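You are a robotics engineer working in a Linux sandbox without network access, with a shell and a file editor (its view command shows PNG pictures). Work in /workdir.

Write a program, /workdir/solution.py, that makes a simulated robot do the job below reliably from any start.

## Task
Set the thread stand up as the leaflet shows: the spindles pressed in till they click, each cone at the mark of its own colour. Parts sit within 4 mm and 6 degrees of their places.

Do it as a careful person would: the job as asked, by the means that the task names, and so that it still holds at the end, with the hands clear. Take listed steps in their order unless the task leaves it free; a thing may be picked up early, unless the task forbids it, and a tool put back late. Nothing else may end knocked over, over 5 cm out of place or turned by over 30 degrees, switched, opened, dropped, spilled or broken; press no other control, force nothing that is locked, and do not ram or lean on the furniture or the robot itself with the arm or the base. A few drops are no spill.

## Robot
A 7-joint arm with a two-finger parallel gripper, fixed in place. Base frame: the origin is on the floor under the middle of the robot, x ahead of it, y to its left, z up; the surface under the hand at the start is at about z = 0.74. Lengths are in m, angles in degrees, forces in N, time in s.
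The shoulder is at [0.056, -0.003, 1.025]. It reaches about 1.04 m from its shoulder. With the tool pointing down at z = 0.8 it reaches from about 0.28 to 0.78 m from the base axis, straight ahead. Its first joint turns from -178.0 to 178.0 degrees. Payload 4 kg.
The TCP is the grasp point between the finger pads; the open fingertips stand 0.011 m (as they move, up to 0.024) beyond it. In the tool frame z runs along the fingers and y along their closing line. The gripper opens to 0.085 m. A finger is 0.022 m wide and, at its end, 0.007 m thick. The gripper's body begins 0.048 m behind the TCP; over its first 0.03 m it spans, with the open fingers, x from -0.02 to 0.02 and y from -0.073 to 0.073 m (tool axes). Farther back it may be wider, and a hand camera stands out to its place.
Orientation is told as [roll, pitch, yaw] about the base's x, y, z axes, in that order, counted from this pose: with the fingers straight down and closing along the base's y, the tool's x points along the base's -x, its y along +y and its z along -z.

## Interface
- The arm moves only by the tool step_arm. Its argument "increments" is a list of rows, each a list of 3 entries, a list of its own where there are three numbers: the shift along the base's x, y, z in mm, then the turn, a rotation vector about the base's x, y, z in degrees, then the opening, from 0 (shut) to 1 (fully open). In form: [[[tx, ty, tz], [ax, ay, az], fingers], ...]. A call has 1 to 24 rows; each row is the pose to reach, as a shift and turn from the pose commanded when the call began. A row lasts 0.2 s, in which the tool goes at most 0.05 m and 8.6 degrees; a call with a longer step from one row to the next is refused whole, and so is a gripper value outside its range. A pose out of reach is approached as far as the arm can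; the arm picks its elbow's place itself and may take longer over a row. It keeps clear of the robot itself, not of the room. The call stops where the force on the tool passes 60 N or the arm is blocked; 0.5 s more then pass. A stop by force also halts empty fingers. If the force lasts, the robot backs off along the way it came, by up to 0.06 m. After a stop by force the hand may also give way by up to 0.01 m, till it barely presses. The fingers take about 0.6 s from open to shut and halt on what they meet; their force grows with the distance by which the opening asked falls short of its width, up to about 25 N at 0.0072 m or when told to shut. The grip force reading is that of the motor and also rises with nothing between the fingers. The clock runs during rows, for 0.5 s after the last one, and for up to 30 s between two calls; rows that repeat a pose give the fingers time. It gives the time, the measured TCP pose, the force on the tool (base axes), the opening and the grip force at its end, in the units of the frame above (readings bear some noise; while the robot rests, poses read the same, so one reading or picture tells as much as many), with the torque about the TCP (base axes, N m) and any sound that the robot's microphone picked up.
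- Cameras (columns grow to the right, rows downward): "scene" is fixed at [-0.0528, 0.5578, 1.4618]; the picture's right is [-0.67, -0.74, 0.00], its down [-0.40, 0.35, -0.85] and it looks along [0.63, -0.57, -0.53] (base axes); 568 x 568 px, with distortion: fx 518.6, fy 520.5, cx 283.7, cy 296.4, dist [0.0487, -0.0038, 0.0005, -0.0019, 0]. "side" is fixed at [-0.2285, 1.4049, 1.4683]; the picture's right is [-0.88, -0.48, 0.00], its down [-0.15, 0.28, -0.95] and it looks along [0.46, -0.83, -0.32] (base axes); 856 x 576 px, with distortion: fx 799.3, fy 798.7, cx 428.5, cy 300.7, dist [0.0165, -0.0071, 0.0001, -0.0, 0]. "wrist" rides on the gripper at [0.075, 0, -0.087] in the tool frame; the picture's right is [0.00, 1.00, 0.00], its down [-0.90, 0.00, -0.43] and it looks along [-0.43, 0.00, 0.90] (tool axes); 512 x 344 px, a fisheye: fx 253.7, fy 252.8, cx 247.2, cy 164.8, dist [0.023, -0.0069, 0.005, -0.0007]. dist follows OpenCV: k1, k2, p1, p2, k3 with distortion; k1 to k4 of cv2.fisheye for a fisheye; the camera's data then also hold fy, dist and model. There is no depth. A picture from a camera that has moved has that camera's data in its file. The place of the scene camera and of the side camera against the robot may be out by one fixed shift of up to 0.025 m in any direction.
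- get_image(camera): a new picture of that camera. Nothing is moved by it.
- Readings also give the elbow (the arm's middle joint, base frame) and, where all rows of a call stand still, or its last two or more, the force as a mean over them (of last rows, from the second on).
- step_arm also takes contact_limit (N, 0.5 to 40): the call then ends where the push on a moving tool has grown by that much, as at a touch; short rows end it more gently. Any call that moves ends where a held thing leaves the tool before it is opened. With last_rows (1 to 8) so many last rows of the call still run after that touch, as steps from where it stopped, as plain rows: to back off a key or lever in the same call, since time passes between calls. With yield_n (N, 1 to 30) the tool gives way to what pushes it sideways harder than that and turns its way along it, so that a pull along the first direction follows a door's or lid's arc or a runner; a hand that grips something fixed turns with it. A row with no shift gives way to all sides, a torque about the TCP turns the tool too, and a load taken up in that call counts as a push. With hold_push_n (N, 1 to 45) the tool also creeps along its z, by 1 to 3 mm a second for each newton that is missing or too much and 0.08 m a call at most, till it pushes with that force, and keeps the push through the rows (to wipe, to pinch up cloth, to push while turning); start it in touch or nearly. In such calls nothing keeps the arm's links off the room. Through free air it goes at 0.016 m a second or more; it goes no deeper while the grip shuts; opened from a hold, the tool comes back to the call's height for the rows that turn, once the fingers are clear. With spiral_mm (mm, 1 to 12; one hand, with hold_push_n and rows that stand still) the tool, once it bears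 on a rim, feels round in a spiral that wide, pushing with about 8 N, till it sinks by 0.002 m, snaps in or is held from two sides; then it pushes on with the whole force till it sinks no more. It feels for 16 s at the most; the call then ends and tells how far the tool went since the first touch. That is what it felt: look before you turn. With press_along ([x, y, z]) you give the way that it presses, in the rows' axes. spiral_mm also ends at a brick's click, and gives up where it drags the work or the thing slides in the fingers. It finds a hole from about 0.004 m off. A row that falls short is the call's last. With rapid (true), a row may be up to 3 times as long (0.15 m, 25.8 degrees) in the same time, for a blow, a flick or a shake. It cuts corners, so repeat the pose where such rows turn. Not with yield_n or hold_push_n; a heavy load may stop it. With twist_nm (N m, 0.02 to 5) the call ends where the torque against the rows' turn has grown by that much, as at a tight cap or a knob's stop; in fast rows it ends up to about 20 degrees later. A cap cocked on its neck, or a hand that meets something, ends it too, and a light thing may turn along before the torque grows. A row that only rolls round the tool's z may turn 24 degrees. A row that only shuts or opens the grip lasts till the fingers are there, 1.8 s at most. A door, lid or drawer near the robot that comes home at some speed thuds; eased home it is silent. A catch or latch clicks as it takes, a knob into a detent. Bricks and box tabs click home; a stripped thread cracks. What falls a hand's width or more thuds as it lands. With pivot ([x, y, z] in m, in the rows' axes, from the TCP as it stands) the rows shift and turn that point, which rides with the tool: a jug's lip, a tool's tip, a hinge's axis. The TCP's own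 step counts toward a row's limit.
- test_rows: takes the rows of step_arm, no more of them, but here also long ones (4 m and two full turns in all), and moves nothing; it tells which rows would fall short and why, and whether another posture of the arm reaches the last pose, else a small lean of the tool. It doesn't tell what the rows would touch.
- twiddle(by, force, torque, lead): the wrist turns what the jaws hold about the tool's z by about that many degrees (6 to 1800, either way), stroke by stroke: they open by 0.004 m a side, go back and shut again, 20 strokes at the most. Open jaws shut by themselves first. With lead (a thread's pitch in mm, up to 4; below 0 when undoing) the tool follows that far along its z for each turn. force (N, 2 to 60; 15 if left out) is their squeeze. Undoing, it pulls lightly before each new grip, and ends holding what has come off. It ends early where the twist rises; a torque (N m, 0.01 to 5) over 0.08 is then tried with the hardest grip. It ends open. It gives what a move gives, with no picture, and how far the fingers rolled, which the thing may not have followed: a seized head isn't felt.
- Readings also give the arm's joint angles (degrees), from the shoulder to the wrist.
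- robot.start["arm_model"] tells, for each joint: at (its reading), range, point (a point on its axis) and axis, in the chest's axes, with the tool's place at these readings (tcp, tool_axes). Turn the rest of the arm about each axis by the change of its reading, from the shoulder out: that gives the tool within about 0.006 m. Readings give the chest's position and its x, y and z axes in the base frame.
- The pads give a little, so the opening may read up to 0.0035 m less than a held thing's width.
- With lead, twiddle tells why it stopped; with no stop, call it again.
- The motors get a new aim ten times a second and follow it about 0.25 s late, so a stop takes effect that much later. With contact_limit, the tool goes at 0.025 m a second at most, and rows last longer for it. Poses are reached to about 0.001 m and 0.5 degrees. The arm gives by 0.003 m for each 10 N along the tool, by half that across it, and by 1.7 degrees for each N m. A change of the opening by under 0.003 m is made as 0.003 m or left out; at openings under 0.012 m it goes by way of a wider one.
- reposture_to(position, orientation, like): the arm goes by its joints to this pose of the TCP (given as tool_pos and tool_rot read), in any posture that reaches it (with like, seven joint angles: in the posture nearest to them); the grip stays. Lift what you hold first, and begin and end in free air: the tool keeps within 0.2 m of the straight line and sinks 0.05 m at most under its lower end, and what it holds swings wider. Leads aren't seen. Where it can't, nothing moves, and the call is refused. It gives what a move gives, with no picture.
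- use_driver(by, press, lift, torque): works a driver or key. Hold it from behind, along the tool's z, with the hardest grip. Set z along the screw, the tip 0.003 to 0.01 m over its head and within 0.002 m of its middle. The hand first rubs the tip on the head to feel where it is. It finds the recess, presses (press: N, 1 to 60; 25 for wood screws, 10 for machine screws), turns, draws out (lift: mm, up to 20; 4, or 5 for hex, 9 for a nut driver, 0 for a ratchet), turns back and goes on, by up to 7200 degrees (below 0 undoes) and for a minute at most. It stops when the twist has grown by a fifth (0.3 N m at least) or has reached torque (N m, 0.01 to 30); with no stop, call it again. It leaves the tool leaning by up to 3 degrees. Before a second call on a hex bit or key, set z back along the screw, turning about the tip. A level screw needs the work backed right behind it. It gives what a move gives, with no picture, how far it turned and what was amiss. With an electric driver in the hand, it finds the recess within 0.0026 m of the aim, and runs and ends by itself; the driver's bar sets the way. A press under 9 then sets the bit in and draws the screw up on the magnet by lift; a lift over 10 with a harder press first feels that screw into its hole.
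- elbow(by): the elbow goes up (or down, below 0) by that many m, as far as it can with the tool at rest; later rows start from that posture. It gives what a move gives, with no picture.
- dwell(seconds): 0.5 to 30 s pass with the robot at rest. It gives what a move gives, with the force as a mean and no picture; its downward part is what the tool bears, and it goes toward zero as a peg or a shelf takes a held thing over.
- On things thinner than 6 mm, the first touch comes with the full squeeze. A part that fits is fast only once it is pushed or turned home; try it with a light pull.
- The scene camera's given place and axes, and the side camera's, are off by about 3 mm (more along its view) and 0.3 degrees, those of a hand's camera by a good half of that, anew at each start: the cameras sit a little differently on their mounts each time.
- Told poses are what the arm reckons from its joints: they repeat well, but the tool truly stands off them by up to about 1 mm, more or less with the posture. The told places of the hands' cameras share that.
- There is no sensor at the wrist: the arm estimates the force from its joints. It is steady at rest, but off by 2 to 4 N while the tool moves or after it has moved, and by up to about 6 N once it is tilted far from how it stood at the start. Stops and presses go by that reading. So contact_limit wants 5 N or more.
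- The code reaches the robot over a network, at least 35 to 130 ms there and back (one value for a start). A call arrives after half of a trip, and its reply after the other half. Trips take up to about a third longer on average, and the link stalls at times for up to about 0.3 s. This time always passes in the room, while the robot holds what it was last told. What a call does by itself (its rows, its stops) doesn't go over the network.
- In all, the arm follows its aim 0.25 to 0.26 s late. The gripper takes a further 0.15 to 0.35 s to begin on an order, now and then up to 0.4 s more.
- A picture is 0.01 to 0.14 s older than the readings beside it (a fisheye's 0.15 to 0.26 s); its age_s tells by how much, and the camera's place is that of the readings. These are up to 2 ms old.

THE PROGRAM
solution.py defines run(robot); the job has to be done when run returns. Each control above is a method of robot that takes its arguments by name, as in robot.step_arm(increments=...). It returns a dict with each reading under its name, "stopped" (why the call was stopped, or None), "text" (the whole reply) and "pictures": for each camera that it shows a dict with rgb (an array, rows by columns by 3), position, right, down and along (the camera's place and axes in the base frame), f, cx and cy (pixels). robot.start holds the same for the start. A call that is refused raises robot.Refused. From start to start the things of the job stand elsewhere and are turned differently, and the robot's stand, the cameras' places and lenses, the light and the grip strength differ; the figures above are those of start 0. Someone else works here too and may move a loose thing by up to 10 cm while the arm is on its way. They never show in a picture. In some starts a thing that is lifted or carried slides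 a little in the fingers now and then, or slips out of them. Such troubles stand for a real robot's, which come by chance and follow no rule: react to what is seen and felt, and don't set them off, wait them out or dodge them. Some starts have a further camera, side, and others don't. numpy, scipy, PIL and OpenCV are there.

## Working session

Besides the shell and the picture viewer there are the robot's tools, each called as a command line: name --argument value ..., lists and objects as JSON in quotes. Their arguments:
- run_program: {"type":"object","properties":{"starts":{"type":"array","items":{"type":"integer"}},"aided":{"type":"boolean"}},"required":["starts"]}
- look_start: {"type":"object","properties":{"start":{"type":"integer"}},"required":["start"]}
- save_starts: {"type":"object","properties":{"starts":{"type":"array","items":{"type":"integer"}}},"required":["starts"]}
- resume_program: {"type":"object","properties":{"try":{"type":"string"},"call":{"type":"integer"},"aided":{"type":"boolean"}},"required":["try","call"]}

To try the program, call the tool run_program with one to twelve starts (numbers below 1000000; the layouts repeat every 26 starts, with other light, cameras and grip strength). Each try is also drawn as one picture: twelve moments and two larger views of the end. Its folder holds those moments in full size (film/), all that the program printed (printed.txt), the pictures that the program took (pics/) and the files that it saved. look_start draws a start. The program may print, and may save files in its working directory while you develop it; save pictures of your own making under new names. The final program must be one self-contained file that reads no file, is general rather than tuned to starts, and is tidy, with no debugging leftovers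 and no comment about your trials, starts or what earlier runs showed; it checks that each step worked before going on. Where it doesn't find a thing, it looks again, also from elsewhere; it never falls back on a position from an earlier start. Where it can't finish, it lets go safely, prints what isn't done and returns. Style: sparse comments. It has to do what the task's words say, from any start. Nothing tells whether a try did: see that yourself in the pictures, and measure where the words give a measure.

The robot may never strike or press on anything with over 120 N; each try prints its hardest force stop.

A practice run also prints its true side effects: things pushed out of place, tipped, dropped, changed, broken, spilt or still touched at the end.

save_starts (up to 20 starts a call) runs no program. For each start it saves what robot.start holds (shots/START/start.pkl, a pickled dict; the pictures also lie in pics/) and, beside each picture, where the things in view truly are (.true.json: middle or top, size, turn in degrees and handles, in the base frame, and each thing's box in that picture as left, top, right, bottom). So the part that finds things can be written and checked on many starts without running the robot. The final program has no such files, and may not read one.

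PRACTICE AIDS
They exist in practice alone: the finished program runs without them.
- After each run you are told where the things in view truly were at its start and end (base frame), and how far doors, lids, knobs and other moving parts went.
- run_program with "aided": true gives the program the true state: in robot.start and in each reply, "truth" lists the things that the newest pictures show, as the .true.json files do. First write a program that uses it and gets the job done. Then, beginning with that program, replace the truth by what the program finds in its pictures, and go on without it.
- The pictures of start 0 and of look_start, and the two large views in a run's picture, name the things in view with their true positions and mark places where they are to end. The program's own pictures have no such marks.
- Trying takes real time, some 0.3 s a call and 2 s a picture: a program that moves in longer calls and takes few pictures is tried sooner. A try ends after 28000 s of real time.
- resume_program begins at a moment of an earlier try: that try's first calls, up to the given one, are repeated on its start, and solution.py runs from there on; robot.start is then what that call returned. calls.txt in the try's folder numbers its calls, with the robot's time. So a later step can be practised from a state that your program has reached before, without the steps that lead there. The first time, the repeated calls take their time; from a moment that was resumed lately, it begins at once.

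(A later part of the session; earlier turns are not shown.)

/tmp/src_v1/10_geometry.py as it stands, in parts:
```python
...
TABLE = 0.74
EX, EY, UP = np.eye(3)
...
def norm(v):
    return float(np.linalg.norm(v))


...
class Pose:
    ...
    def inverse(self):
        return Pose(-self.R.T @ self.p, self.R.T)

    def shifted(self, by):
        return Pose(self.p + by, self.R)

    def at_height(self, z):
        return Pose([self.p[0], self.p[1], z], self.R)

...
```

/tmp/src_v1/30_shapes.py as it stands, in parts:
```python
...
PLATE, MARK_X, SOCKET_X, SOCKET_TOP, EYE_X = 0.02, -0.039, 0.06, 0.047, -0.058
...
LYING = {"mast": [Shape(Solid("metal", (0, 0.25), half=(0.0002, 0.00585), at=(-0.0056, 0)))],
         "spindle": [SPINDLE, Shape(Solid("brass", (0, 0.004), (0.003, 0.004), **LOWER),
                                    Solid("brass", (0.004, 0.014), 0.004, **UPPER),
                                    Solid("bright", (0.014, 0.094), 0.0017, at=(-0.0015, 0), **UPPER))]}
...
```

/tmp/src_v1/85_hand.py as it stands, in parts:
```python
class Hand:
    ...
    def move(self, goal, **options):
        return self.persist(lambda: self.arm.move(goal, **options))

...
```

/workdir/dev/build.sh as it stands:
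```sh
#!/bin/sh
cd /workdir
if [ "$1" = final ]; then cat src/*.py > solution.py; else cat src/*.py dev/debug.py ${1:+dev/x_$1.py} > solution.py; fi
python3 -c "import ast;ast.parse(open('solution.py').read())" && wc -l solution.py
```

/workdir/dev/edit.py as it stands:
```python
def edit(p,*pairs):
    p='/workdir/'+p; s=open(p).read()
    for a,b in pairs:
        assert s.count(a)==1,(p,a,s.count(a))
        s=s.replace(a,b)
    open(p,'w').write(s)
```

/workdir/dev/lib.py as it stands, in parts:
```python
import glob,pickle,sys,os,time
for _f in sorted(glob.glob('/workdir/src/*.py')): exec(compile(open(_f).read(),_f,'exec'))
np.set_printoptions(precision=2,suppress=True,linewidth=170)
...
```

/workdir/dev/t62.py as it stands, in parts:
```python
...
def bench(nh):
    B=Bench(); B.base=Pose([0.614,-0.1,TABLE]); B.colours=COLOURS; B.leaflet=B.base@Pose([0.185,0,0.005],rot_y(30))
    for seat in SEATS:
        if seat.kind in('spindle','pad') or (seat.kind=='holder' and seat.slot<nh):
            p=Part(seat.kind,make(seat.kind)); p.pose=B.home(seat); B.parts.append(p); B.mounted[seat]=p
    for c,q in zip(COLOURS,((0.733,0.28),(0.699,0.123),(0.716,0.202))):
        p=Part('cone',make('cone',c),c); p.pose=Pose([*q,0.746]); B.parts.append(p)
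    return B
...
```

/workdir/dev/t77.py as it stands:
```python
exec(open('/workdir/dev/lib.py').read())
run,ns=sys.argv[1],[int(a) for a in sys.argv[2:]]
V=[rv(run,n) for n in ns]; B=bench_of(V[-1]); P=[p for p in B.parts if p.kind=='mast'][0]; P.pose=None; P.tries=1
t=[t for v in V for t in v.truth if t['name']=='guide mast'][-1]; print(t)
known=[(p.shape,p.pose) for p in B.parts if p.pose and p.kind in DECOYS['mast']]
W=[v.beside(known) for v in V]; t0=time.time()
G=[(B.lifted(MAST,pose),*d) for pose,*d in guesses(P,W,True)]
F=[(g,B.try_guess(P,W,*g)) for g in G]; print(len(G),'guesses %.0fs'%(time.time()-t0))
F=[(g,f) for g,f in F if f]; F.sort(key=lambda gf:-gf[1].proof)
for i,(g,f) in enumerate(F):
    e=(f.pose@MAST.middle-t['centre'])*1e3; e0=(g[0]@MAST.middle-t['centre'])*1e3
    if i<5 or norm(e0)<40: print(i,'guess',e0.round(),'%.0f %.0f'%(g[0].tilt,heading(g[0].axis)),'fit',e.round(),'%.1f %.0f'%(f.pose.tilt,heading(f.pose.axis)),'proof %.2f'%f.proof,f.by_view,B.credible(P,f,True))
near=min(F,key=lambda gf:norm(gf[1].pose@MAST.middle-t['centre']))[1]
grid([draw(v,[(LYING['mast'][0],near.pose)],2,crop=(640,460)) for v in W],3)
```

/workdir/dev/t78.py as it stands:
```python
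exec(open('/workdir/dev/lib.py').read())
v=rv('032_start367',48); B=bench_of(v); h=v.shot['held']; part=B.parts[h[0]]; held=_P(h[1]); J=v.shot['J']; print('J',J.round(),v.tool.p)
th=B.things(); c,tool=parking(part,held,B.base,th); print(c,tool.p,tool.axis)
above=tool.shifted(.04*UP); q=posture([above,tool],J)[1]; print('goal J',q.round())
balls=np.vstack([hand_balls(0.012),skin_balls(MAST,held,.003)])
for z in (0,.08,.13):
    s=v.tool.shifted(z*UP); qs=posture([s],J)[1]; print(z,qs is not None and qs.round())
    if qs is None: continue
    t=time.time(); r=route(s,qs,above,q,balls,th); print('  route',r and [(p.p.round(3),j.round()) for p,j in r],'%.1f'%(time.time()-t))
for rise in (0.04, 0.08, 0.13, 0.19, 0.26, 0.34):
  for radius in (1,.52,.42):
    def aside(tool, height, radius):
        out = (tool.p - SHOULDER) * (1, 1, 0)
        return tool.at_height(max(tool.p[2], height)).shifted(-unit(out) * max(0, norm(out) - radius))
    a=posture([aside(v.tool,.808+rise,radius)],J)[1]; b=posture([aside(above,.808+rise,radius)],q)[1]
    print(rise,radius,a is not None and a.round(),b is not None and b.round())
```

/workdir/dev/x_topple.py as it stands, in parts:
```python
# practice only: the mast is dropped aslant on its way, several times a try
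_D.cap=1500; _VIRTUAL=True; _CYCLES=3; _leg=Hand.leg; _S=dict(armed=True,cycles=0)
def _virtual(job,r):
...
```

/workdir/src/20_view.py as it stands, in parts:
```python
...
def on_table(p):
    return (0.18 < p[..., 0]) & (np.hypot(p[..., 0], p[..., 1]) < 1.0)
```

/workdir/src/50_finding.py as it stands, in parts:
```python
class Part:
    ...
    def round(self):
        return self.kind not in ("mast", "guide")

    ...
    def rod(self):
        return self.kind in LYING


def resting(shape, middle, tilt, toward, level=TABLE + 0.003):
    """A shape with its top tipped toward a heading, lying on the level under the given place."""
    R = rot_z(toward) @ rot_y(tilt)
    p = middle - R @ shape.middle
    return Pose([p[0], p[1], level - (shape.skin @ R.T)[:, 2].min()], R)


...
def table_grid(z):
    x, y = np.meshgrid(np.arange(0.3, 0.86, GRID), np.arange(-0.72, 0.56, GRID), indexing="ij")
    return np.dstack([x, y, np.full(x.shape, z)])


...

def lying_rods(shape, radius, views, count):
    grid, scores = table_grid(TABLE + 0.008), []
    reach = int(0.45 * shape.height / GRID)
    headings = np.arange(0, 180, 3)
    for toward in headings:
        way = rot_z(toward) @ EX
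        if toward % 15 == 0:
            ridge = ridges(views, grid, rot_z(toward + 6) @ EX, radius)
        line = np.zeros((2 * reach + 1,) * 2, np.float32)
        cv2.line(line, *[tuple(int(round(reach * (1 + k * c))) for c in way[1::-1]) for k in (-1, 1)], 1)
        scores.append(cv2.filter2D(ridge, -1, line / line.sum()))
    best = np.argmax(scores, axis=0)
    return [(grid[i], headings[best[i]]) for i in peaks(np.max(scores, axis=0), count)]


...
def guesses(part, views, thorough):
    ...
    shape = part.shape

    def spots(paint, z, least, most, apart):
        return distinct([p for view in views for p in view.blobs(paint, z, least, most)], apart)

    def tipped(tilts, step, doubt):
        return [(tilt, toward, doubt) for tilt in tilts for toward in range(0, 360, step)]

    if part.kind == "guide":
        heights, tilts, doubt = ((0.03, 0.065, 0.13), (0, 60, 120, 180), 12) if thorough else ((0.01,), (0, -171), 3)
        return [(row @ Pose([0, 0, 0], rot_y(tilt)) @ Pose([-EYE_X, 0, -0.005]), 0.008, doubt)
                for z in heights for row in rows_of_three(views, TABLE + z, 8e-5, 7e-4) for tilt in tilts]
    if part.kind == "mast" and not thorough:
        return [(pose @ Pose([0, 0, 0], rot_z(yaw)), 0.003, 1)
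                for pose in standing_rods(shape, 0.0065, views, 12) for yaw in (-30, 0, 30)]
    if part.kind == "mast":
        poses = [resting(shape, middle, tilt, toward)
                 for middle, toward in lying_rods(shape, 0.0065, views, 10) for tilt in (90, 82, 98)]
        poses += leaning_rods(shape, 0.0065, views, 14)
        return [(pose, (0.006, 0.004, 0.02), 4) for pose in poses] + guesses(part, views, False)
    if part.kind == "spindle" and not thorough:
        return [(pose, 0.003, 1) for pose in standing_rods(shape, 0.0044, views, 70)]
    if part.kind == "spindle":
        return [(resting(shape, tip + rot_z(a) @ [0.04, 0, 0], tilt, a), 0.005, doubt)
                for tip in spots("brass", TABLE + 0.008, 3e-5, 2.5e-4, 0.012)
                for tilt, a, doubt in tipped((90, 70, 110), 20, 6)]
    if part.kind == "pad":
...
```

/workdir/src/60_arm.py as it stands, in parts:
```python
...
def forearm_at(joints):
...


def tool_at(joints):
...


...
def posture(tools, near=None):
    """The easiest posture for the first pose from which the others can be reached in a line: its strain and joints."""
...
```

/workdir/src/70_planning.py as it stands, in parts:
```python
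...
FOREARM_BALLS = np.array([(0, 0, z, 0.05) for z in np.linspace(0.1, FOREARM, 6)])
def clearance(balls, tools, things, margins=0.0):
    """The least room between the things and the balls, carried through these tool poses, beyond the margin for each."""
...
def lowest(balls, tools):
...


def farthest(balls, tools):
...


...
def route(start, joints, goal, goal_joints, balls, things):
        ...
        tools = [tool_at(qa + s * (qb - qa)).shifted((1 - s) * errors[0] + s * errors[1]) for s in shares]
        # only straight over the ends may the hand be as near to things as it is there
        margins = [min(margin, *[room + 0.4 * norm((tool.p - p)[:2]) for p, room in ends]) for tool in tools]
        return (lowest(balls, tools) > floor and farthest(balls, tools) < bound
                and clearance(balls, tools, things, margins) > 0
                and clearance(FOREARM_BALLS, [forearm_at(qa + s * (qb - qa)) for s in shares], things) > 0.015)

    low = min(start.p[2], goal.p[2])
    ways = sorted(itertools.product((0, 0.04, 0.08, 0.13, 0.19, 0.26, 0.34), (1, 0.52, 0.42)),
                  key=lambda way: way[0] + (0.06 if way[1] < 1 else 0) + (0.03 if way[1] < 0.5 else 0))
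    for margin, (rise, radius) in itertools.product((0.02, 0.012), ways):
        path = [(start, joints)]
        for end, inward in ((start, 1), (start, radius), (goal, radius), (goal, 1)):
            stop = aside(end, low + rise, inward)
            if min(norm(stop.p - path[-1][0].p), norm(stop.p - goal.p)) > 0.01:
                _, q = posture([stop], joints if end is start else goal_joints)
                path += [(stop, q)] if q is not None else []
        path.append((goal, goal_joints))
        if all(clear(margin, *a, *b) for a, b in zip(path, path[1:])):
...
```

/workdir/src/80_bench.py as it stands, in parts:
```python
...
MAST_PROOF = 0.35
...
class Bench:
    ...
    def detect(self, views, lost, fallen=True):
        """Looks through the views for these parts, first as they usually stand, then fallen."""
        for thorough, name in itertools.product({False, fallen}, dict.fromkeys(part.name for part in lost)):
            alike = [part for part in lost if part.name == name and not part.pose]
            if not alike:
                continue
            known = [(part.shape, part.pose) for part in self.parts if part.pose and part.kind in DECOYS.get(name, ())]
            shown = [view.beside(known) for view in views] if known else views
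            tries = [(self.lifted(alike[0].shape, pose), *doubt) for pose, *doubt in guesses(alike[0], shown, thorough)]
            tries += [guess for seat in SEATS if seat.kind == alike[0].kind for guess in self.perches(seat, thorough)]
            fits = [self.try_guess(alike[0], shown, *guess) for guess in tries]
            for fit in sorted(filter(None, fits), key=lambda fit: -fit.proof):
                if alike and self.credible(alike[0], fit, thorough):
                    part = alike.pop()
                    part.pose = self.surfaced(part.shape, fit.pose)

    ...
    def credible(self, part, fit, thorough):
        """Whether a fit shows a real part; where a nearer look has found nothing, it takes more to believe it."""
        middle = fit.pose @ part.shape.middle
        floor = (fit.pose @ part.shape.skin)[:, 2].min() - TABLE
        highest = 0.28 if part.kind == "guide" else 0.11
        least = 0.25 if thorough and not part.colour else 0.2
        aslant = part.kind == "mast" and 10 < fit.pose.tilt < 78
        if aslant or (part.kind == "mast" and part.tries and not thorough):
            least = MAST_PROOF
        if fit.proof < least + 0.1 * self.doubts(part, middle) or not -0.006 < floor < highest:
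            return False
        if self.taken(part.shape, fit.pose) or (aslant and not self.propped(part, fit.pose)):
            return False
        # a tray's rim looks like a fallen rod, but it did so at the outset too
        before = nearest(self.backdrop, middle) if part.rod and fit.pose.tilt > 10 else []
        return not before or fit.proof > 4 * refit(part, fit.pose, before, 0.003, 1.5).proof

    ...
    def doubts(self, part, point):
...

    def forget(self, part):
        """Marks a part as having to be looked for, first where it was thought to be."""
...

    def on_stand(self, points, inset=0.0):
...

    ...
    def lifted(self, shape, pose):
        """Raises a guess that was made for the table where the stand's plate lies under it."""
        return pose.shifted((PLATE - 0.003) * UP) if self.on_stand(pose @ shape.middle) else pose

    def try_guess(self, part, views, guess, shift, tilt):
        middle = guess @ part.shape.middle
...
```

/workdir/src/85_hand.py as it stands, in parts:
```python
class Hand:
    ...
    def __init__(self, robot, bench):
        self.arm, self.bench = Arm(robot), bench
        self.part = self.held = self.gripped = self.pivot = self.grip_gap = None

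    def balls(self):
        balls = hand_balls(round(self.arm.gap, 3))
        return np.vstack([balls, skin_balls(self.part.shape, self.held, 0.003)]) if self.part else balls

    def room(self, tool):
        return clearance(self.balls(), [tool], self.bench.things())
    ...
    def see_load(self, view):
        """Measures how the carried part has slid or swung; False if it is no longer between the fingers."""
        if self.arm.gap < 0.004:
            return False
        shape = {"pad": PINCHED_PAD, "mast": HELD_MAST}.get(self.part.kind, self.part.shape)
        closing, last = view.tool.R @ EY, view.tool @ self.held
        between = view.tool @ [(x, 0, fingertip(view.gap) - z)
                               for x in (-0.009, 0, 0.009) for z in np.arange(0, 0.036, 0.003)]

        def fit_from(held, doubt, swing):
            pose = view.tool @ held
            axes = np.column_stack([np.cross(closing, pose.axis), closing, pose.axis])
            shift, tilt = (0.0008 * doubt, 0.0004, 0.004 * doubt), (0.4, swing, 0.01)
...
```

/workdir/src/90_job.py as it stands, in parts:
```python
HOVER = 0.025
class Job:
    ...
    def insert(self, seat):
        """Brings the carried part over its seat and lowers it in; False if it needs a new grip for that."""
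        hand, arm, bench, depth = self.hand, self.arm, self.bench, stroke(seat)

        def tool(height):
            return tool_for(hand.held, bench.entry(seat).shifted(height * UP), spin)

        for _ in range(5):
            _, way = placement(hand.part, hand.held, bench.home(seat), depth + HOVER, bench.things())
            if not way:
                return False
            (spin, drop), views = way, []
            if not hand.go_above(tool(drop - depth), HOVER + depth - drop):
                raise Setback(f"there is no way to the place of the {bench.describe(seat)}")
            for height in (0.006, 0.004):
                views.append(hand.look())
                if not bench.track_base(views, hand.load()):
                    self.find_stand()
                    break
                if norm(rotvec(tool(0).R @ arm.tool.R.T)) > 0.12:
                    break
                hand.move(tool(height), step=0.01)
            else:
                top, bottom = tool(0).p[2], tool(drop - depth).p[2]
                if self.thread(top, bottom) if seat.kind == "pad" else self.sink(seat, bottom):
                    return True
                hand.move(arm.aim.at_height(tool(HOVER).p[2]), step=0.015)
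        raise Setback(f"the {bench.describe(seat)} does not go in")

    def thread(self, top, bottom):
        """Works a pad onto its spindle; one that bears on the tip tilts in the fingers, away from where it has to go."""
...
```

```bash
cd /workdir && cat dev/t72.py; cat dev/edit.py; cp -r src /tmp/src_v2a; python3 - <<'EOF'
exec(open('/workdir/dev/edit.py').read())
edit('src/70_planning.py',
("""    ways = sorted(itertools.product((0, 0.04, 0.08, 0.13, 0.19, 0.26, 0.34), (1, 0.52, 0.42)),
                  key=lambda way: way[0] + (0.06 if way[1] < 1 else 0) + (0.03 if way[1] < 0.5 else 0))
""","""    detours = {1: 0, 0.52: 0.06, 0.42: 0.09, 0.33: 0.4}
    ways = sorted(itertools.product((0, 0.04, 0.08, 0.13, 0.19, 0.26, 0.34), detours), key=lambda way: way[0] + detours[way[1]])
"""))
EOF
python3 dev/t78.py | head -5
```

```text
# planner on lying / leaning masts
exec(open('/workdir/dev/lib.py').read())
rng=np.random.default_rng(int(sys.argv[1]))
for run in ('027_start262','027_start274'):
    n=[int(l.split()[1][1:]) for l in open(f'/workdir/runs/{run}/log.txt').read().split('== mount mast')[1].splitlines() if l.strip().startswith('pic v')][0]
    B=bench_of(rv(run,n)); P=[p for p in B.parts if p.kind=='mast'][0]; seat=Seat('mast',None); things=B.things(but=P)
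    for k in range(8):
        while True:
            P.pose=resting(MAST,np.array([rng.uniform(.42,.72),B.base.p[1]+rng.uniform(-.4,.1),0]),90,rng.uniform(0,360),TABLE+0.003)
            if clearance(skin_balls(MAST),[P.pose],things)>0.004: break
        if k==0: P.pose=resting(MAST,B.base@[-0.14,0,0],90,azimuth(B.base@[-0.14,0,0])+90,TABLE)
        t=time.time(); g=choose_grasp(P,0,things,lambda held:placement(P,held,B.home(seat),stroke(seat)+HOVER,things)[0]); how='direct'
        if not g: g=choose_grasp(P,0,things,lambda held:parking(P,held,B.base,things)[0]); how='park'
        s=f'{P.middle} head {heading(P.pose.axis):.0f} '
        if g:
            tool=g.pose@g.held.inverse(); lift=headroom(MAST,g.pose,tool); a=tool.shifted(lift*UP); qa=posture([a,tool])[1]
            if how=='direct': c,(spin,drop)=placement(P,g.held,B.home(seat),stroke(seat)+HOVER,things); t2=tool_for(g.held,B.home(seat),spin); up=stroke(seat)+HOVER
            else: c,t2=parking(P,g.held,B.base,things); up=.04; spin=None
            b=t2.shifted(up*UP); qb=posture([b,t2],qa)[1]; balls=np.vstack([hand_balls(0.011),skin_balls(MAST,g.held,0.003)])
            r=route(a,qa,b,qb,balls,things)
            if not r: pickle.dump((a.p,a.R,qa,b.p,b.R,qb,balls,run,n),open(f"/tmp/rf{run}_{sys.argv[1]}_{k}.pk","wb")); s+=f"\n   qa {qa.round()} qb {qb.round()} "
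            s+=f'{how} h {g.height} lean {g.lean} cost {c:.1f} spin {spin} toolhead {heading(t2.axis):.0f} room {clearance(balls,[b],things)*1e3:.0f} route {r and len(r)}'
        print(s,f'{time.time()-t:.1f}s',flush=True)
def edit(p,*pairs):
    p='/workdir/'+p; s=open(p).read()
    for a,b in pairs:
        assert s.count(a)==1,(p,a,s.count(a))
        s=s.replace(a,b)
    open(p,'w').write(s)
J [-30.  69.   9.  31. 152. -95. -54.] [ 0.65 -0.25  0.83]
4.563271625349135 [ 0.48 -0.09  0.77] [-0.1  -0.41 -0.91]
goal J [   4.   40.   -0.  105.   33.   48. -133.]
0 [-29.  70.  16.  30. 146. -96. -52.]
  route None 0.7
```

```bash
cd /workdir && cat >> dev/t78.py <<'EOF'
print('----')
s=v.tool; qs=J
for rise,radius in ((.19,.42),(.26,.42),(.19,.33),(.26,.33),(.34,.33)):
    path=[(s,qs)]
    for end,inward in ((s,1),(s,radius),(above,radius),(above,1)):
        stop=aside(end,.808+rise,inward); _,qq=posture([stop],J if end is s else q)
        if qq is not None: path.append((stop,qq))
    path.append((above,q)); print(rise,radius)
    for (a,qa),(b,qb) in zip(path,path[1:]):
        sh=np.linspace(0,1,30); tools=[tool_at(qa+x*(qb-qa)) for x in sh]
        print('   ',qb.round(),'low %.3f far %.3f room %.3f fore %.3f'%(lowest(balls,tools),farthest(balls,tools),clearance(balls,tools,th),clearance(FOREARM_BALLS,[forearm_at(qa+x*(qb-qa)) for x in sh],th)))
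print(clearance(balls,[s],th),[(type(sh),p.p.round(2),round(clearance(balls,[s],[(sh,p)]),3)) for sh,p in th if clearance(balls,[s],[(sh,p)])<.03])
EOF
python3 dev/t78.py | sed -n '/----/,$p'
```

```text
----
0.19 0.42
    [-19.  30.  28.  85. 151. -88. -37.] low 0.809 far 0.806 room -0.017 fore 0.050
    [   4.   22.    0.   93.   25.   74. -117.] low 0.967 far 0.925 room 0.050 fore 0.050
    [   4.   23.   -0.   92.   25.   75. -117.] low 0.972 far 0.566 room 0.050 fore 0.050
    [   4.   40.   -0.  105.   33.   48. -133.] low 0.781 far 0.578 room 0.049 fore 0.050
0.26 0.42
    [-19.  27.  29.  76. 151. -99. -42.] low 0.809 far 0.806 room -0.012 fore 0.050
    [   4.   19.    0.   85.   24.   85. -112.] low 1.037 far 0.929 room 0.050 fore 0.050
    [   4.   20.    0.   83.   24.   85. -112.] low 1.042 far 0.566 room 0.050 fore 0.050
    [   4.   40.   -0.  105.   33.   48. -133.] low 0.781 far 0.588 room 0.049 fore 0.050
0.19 0.33
    [-11.  20.  39. 101. 152. -84. -31.] low 0.809 far 0.806 room -0.020 fore 0.050
    [   9.   12.   -0.  108.   24.   72. -123.] low 0.964 far 0.833 room 0.050 fore 0.050
    [   4.   23.   -0.   92.   25.   75. -117.] low 0.972 far 0.566 room 0.050 fore 0.050
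    [   4.   40.   -0.  105.   33.   48. -133.] low 0.781 far 0.578 room 0.049 fore 0.050
0.26 0.33
    [ -7.  17.  44.  92. 154. -95. -36.] low 0.809 far 0.806 room -0.017 fore 0.050
    [   9.    8.   -0.   99.   23.   83. -118.] low 1.034 far 0.847 room 0.050 fore 0.050
    [   4.   20.    0.   83.   24.   85. -112.] low 1.042 far 0.566 room 0.050 fore 0.050
    [   4.   40.   -0.  105.   33.   48. -133.] low 0.781 far 0.588 room 0.049 fore 0.050
0.34 0.33
    [  -7.   15.   45.   80.  154. -108.  -41.] low 0.809 far 0.806 room -0.013 fore 0.050
    [   9.    6.    0.   87.   23.   97. -112.] low 1.114 far 0.839 room 0.050 fore 0.050
    [   4.   19.    0.   70.   24.   98. -106.] low 1.122 far 0.566 room 0.050 fore 0.050
    [   4.   40.   -0.  105.   33.   48. -133.] low 0.781 far 0.605 room 0.048 fore 0.050
0.0030009074016506465 [(<class '__main__.Shape'>, array([ 0.62, -0.2 ,  0.77]), np.float64(0.003)), (<class '__main__.Shape'>, array([ 0.61, -0.1 ,  0.77]), np.float64(0.007)), (<class '__main__.Shape'>, array([ 0.62, -0.2 ,  0.77]), np.float64(0.015)), (<class '__main__.Shape'>, array([ 0.61, -0.1 ,  0.77]), np.float64(0.018)), (<class '__main__.Shape'>, array([ 0.62, -0.2 ,  0.75]), np.float64(0.022)), (<class '__main__.Shape'>, array([ 0.61, -0.1 ,  0.75]), np.float64(0.026)), (<class '__main__.Shape'>, array([ 0.61, -0.1 ,  0.74]), np.float64(0.024))]
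```

```bash
cd /workdir && python3 - <<'EOF'
exec(open('/workdir/dev/edit.py').read())
edit('src/80_bench.py',
("""        for thorough, name in itertools.product({False, fallen}, dict.fromkeys(part.name for part in lost)):
            alike = [part for part in lost if part.name == name and not part.pose]
            if not alike:
                continue
""","""        for thorough, name in itertools.product({False, fallen}, dict.fromkeys(part.name for part in lost)):
            alike = [part for part in lost if part.name == name and not part.pose]
            if not alike or len(views) < 2:
                continue
"""),
("""            for fit in sorted(filter(None, fits), key=lambda fit: -fit.proof):
""","""            for fit in sorted(filter(None, fits), key=lambda fit: alike[0].strayed(fit.pose) - fit.proof):
"""),
("""        aslant = part.kind == "mast" and 10 < fit.pose.tilt < 78
        if aslant or (part.kind == "mast" and part.tries and not thorough):
            least = MAST_PROOF
        if fit.proof < least + 0.1 * self.doubts(part, middle) or not -0.006 < floor < highest:
            return False
""","""        aslant = part.kind == "mast" and 10 < fit.pose.tilt < 78
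        if part.kind == "mast" and (fit.pose.tilt > 10 or (part.tries and not thorough)):
            least = MAST_PROOF
        if fit.proof < least + 0.1 * self.doubts(part, middle) or not (-0.006 < floor < highest and on_table(middle)):
            return False
"""),
("""        \"\"\"Raises a guess that was made for the table where the stand's plate lies under it.\"\"\"
        return pose.shifted((PLATE - 0.003) * UP) if self.on_stand(pose @ shape.middle) else pose
""","""        \"\"\"Raises a guess that was made for the table where the stand's plate lies under it.\"\"\"
        depth = TABLE + PLATE - (pose @ shape.skin)[:, 2].min()
        return pose.shifted(depth * UP) if depth > 0 and self.on_stand(pose @ shape.middle) else pose
"""))
edit('src/50_finding.py',
("""        return self.kind in LYING
""","""        return self.kind in LYING

    def strayed(self, pose):
        \"\"\"How unlikely it is that the part has come to lie so far from where it was last.\"\"\"
        return 0 if self.hint is None else max(0, norm((pose @ self.shape.middle - self.hint)[:2]) - 0.2)
"""),
("""def lying_rods(shape, radius, views, count):
    grid, scores = table_grid(TABLE + 0.008), []
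""","""def lying_rods(shape, radius, views, count, level):
    grid, scores = table_grid(level + 0.005), []
"""),
("""        poses = [resting(shape, middle, tilt, toward)
                 for middle, toward in lying_rods(shape, 0.0065, views, 10) for tilt in (90, 82, 98)]
""","""        poses = [resting(shape, middle, tilt, toward, level)
                 for level, tilts in ((TABLE + 0.003, (90, 82, 98)), (TABLE + PLATE, (90,)))
                 for middle, toward in lying_rods(shape, 0.0065, views, 12, level) for tilt in tilts]
"""))
edit('src/85_hand.py',
("""        self.part = self.held = self.gripped = self.pivot = self.grip_gap = None
""","""        self.part = self.held = self.gripped = self.pivot = self.grip_gap = None

    @property
    def by_feel(self):
        \"\"\"Of a mast that is held far from its top, the pictures show too little to tell how it sits.\"\"\"
        return self.part.kind == "mast" and (self.gripped.inverse() @ self.pivot)[2] < 0.2
"""),
("""        if self.arm.gap < 0.004:
            return False
        shape =""","""        if self.arm.gap < 0.004 or self.by_feel:
            return self.arm.gap > 0.004
        shape ="""))
edit('src/90_job.py',
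("""        if part.kind == "guide":
            self.bench.forget(part)
""","""        if not part.round:
            self.bench.forget(part)
"""),
("""                hand.move(arm.aim.at_height(tool(HOVER).p[2]), step=0.015)
""","""                hand.move(arm.aim.at_height(tool(HOVER).p[2]), step=0.015)
                if hand.by_feel:
                    return False
"""))
EOF
for a in "032_start369 18 19 20" "032_start371 18 19 20"; do python3 dev/t77.py $a; done
```

```text
{'name': 'guide mast', 'centre': [0.738, -0.292, 0.761], 'size': [0.012, 0.012, 0.25], 'yaw': -180.0, 'tilt': 93, 'foot_top_z': [0.748, 0.774]}
98 guesses 10s
0 guess [-253.  549.    5.] 82 78 fit [-249.  547.   -2.] 81.9 76 proof 0.70 [0.7 0.7] True
1 guess [-253.  549.  -12.] 90 78 fit [-253.  549.  -17.] 88.4 77 proof 0.69 [0.71 0.73 0.54] True
2 guess [-255.  537.    5.] 82 78 fit [-249.  544.   -0.] 82.5 76 proof 0.69 [0.69 0.69] True
3 guess [-255.  537.    5.] 98 78 fit [-254.  527.   -3.] 94.3 79 proof 0.68 [0.69 0.68] True
4 guess [-253.  549.    5.] 98 78 fit [-254.  527.   -3.] 94.2 79 proof 0.68 [0.69 0.68] True
7 guess [ 10.  -8. -12.] 90 117 fit [  6.  -3. -13.] 88.1 117 proof 0.65 [0.66 0.56 0.72] True
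11 guess [10. -8.  5.] 82 117 fit [  7.  -6. -13.] 86.7 118 proof 0.64 [0.63 0.56 0.72] True
12 guess [10. -8.  5.] 98 117 fit [  5.  -3. -12.] 88.3 117 proof 0.63 [0.63 0.55 0.73] True
13 guess [-5.  7.  5.] 90 117 fit [  5.  -3. -12.] 88.0 117 proof 0.63 [0.55 0.62 0.75] True
{'name': 'guide mast', 'centre': [0.653, -0.146, 0.766], 'size': [0.012, 0.012, 0.25], 'yaw': 17.0, 'tilt': 90, 'foot_top_z': [0.76, 0.772]}
98 guesses 9s
0 guess [130. -17.   0.] 98 90 fit [128.   6. -20.] 92.7 88 proof 0.55 [0.54 0.55 0.55] False
1 guess [130. -17.   0.] 82 90 fit [127. -40. -20.] 87.8 91 proof 0.52 [0.51 0.54 0.52] False
2 guess [115. -14.  -0.] 90 90 fit [124. -39. -15.] 89.3 90 proof 0.52 [0.49 0.55 0.52] False
3 guess [-58. 248. -17.] 90 165 fit [-52. 247. -29.] 91.6 166 proof 0.49 [0.25 0.52 0.66] False
4 guess [-43. 228.  -0.] 90 168 fit [-32. 234. -17.] 96.8 164 proof 0.45 [0.33 0.47 0.51] False
```

```bash
cd /workdir && timeout 550 python3 dev/t48.py '027_start26[589]' '027_start27[47]' 032_start364; sed -i 's/_D.cap=1500; _VIRTUAL=True; _CYCLES=3/_D.cap=1350; _VIRTUAL=False; _CYCLES=2/' dev/x_topple.py; dev/build.sh topple
```

```text
027_start265 51s worst 4.4 | s15 s15 s15 p25 p25 p20 h15 h15 h15 c15 c15 c15 m25 g15 56s
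027_start268 57s worst 4.3 | s15 s15 s15 p25 p25 p10 h15 h15 h15 c15 c15 c15 m20 g15 38s
027_start269 111s OFF pad 7 MISSING spindle worst 7.1 | s15 s15 p20 p15 p0 h15 h15 h15 cL65h0.082 c15 c15 m20 g15 27s
027_start274 70s OFF yellow cone 8 worst 7.7 | s15 s15 s15 p25 p25 p25 h15 h15 h15 c15 cL65 c15 m20 g15 60s
027_start277 81s OFF pad 6 OFF spindle 8 OFF spindle 6 worst 8.5 | s15 s15 s15 p20 p5 p5 h15 h15 h20 c15 cLXP c15 m25 g15 26s
032_start364 55s worst 5.4 | s15 s15 s15 p25 p25 p25 h15 h15 h15 c15 c15 c15 m20 g30 43s
2020 solution.py
```

```bash
cd /workdir && sed "s#/workdir/src/#/tmp/src_v1/#" dev/lib.py > /tmp/lib_v1.py && sed "s#/workdir/dev/lib.py#/tmp/lib_v1.py#" dev/t48.py > /tmp/t48_v1.py && timeout 500 python3 /tmp/t48_v1.py 027_start269 027_start277
```

```text
027_start269 105s OFF pad 7 MISSING spindle worst 7.1 | s15 s15 p20 p15 p0 h15 h15 h15 cL65h0.082 c15 c15 m20 g15 27s
027_start277 83s OFF pad 6 OFF spindle 8 OFF spindle 6 worst 8.5 | s15 s15 s15 p20 p5 p5 h15 h15 h20 c15 cLXP c15 m25 g15 31s
```

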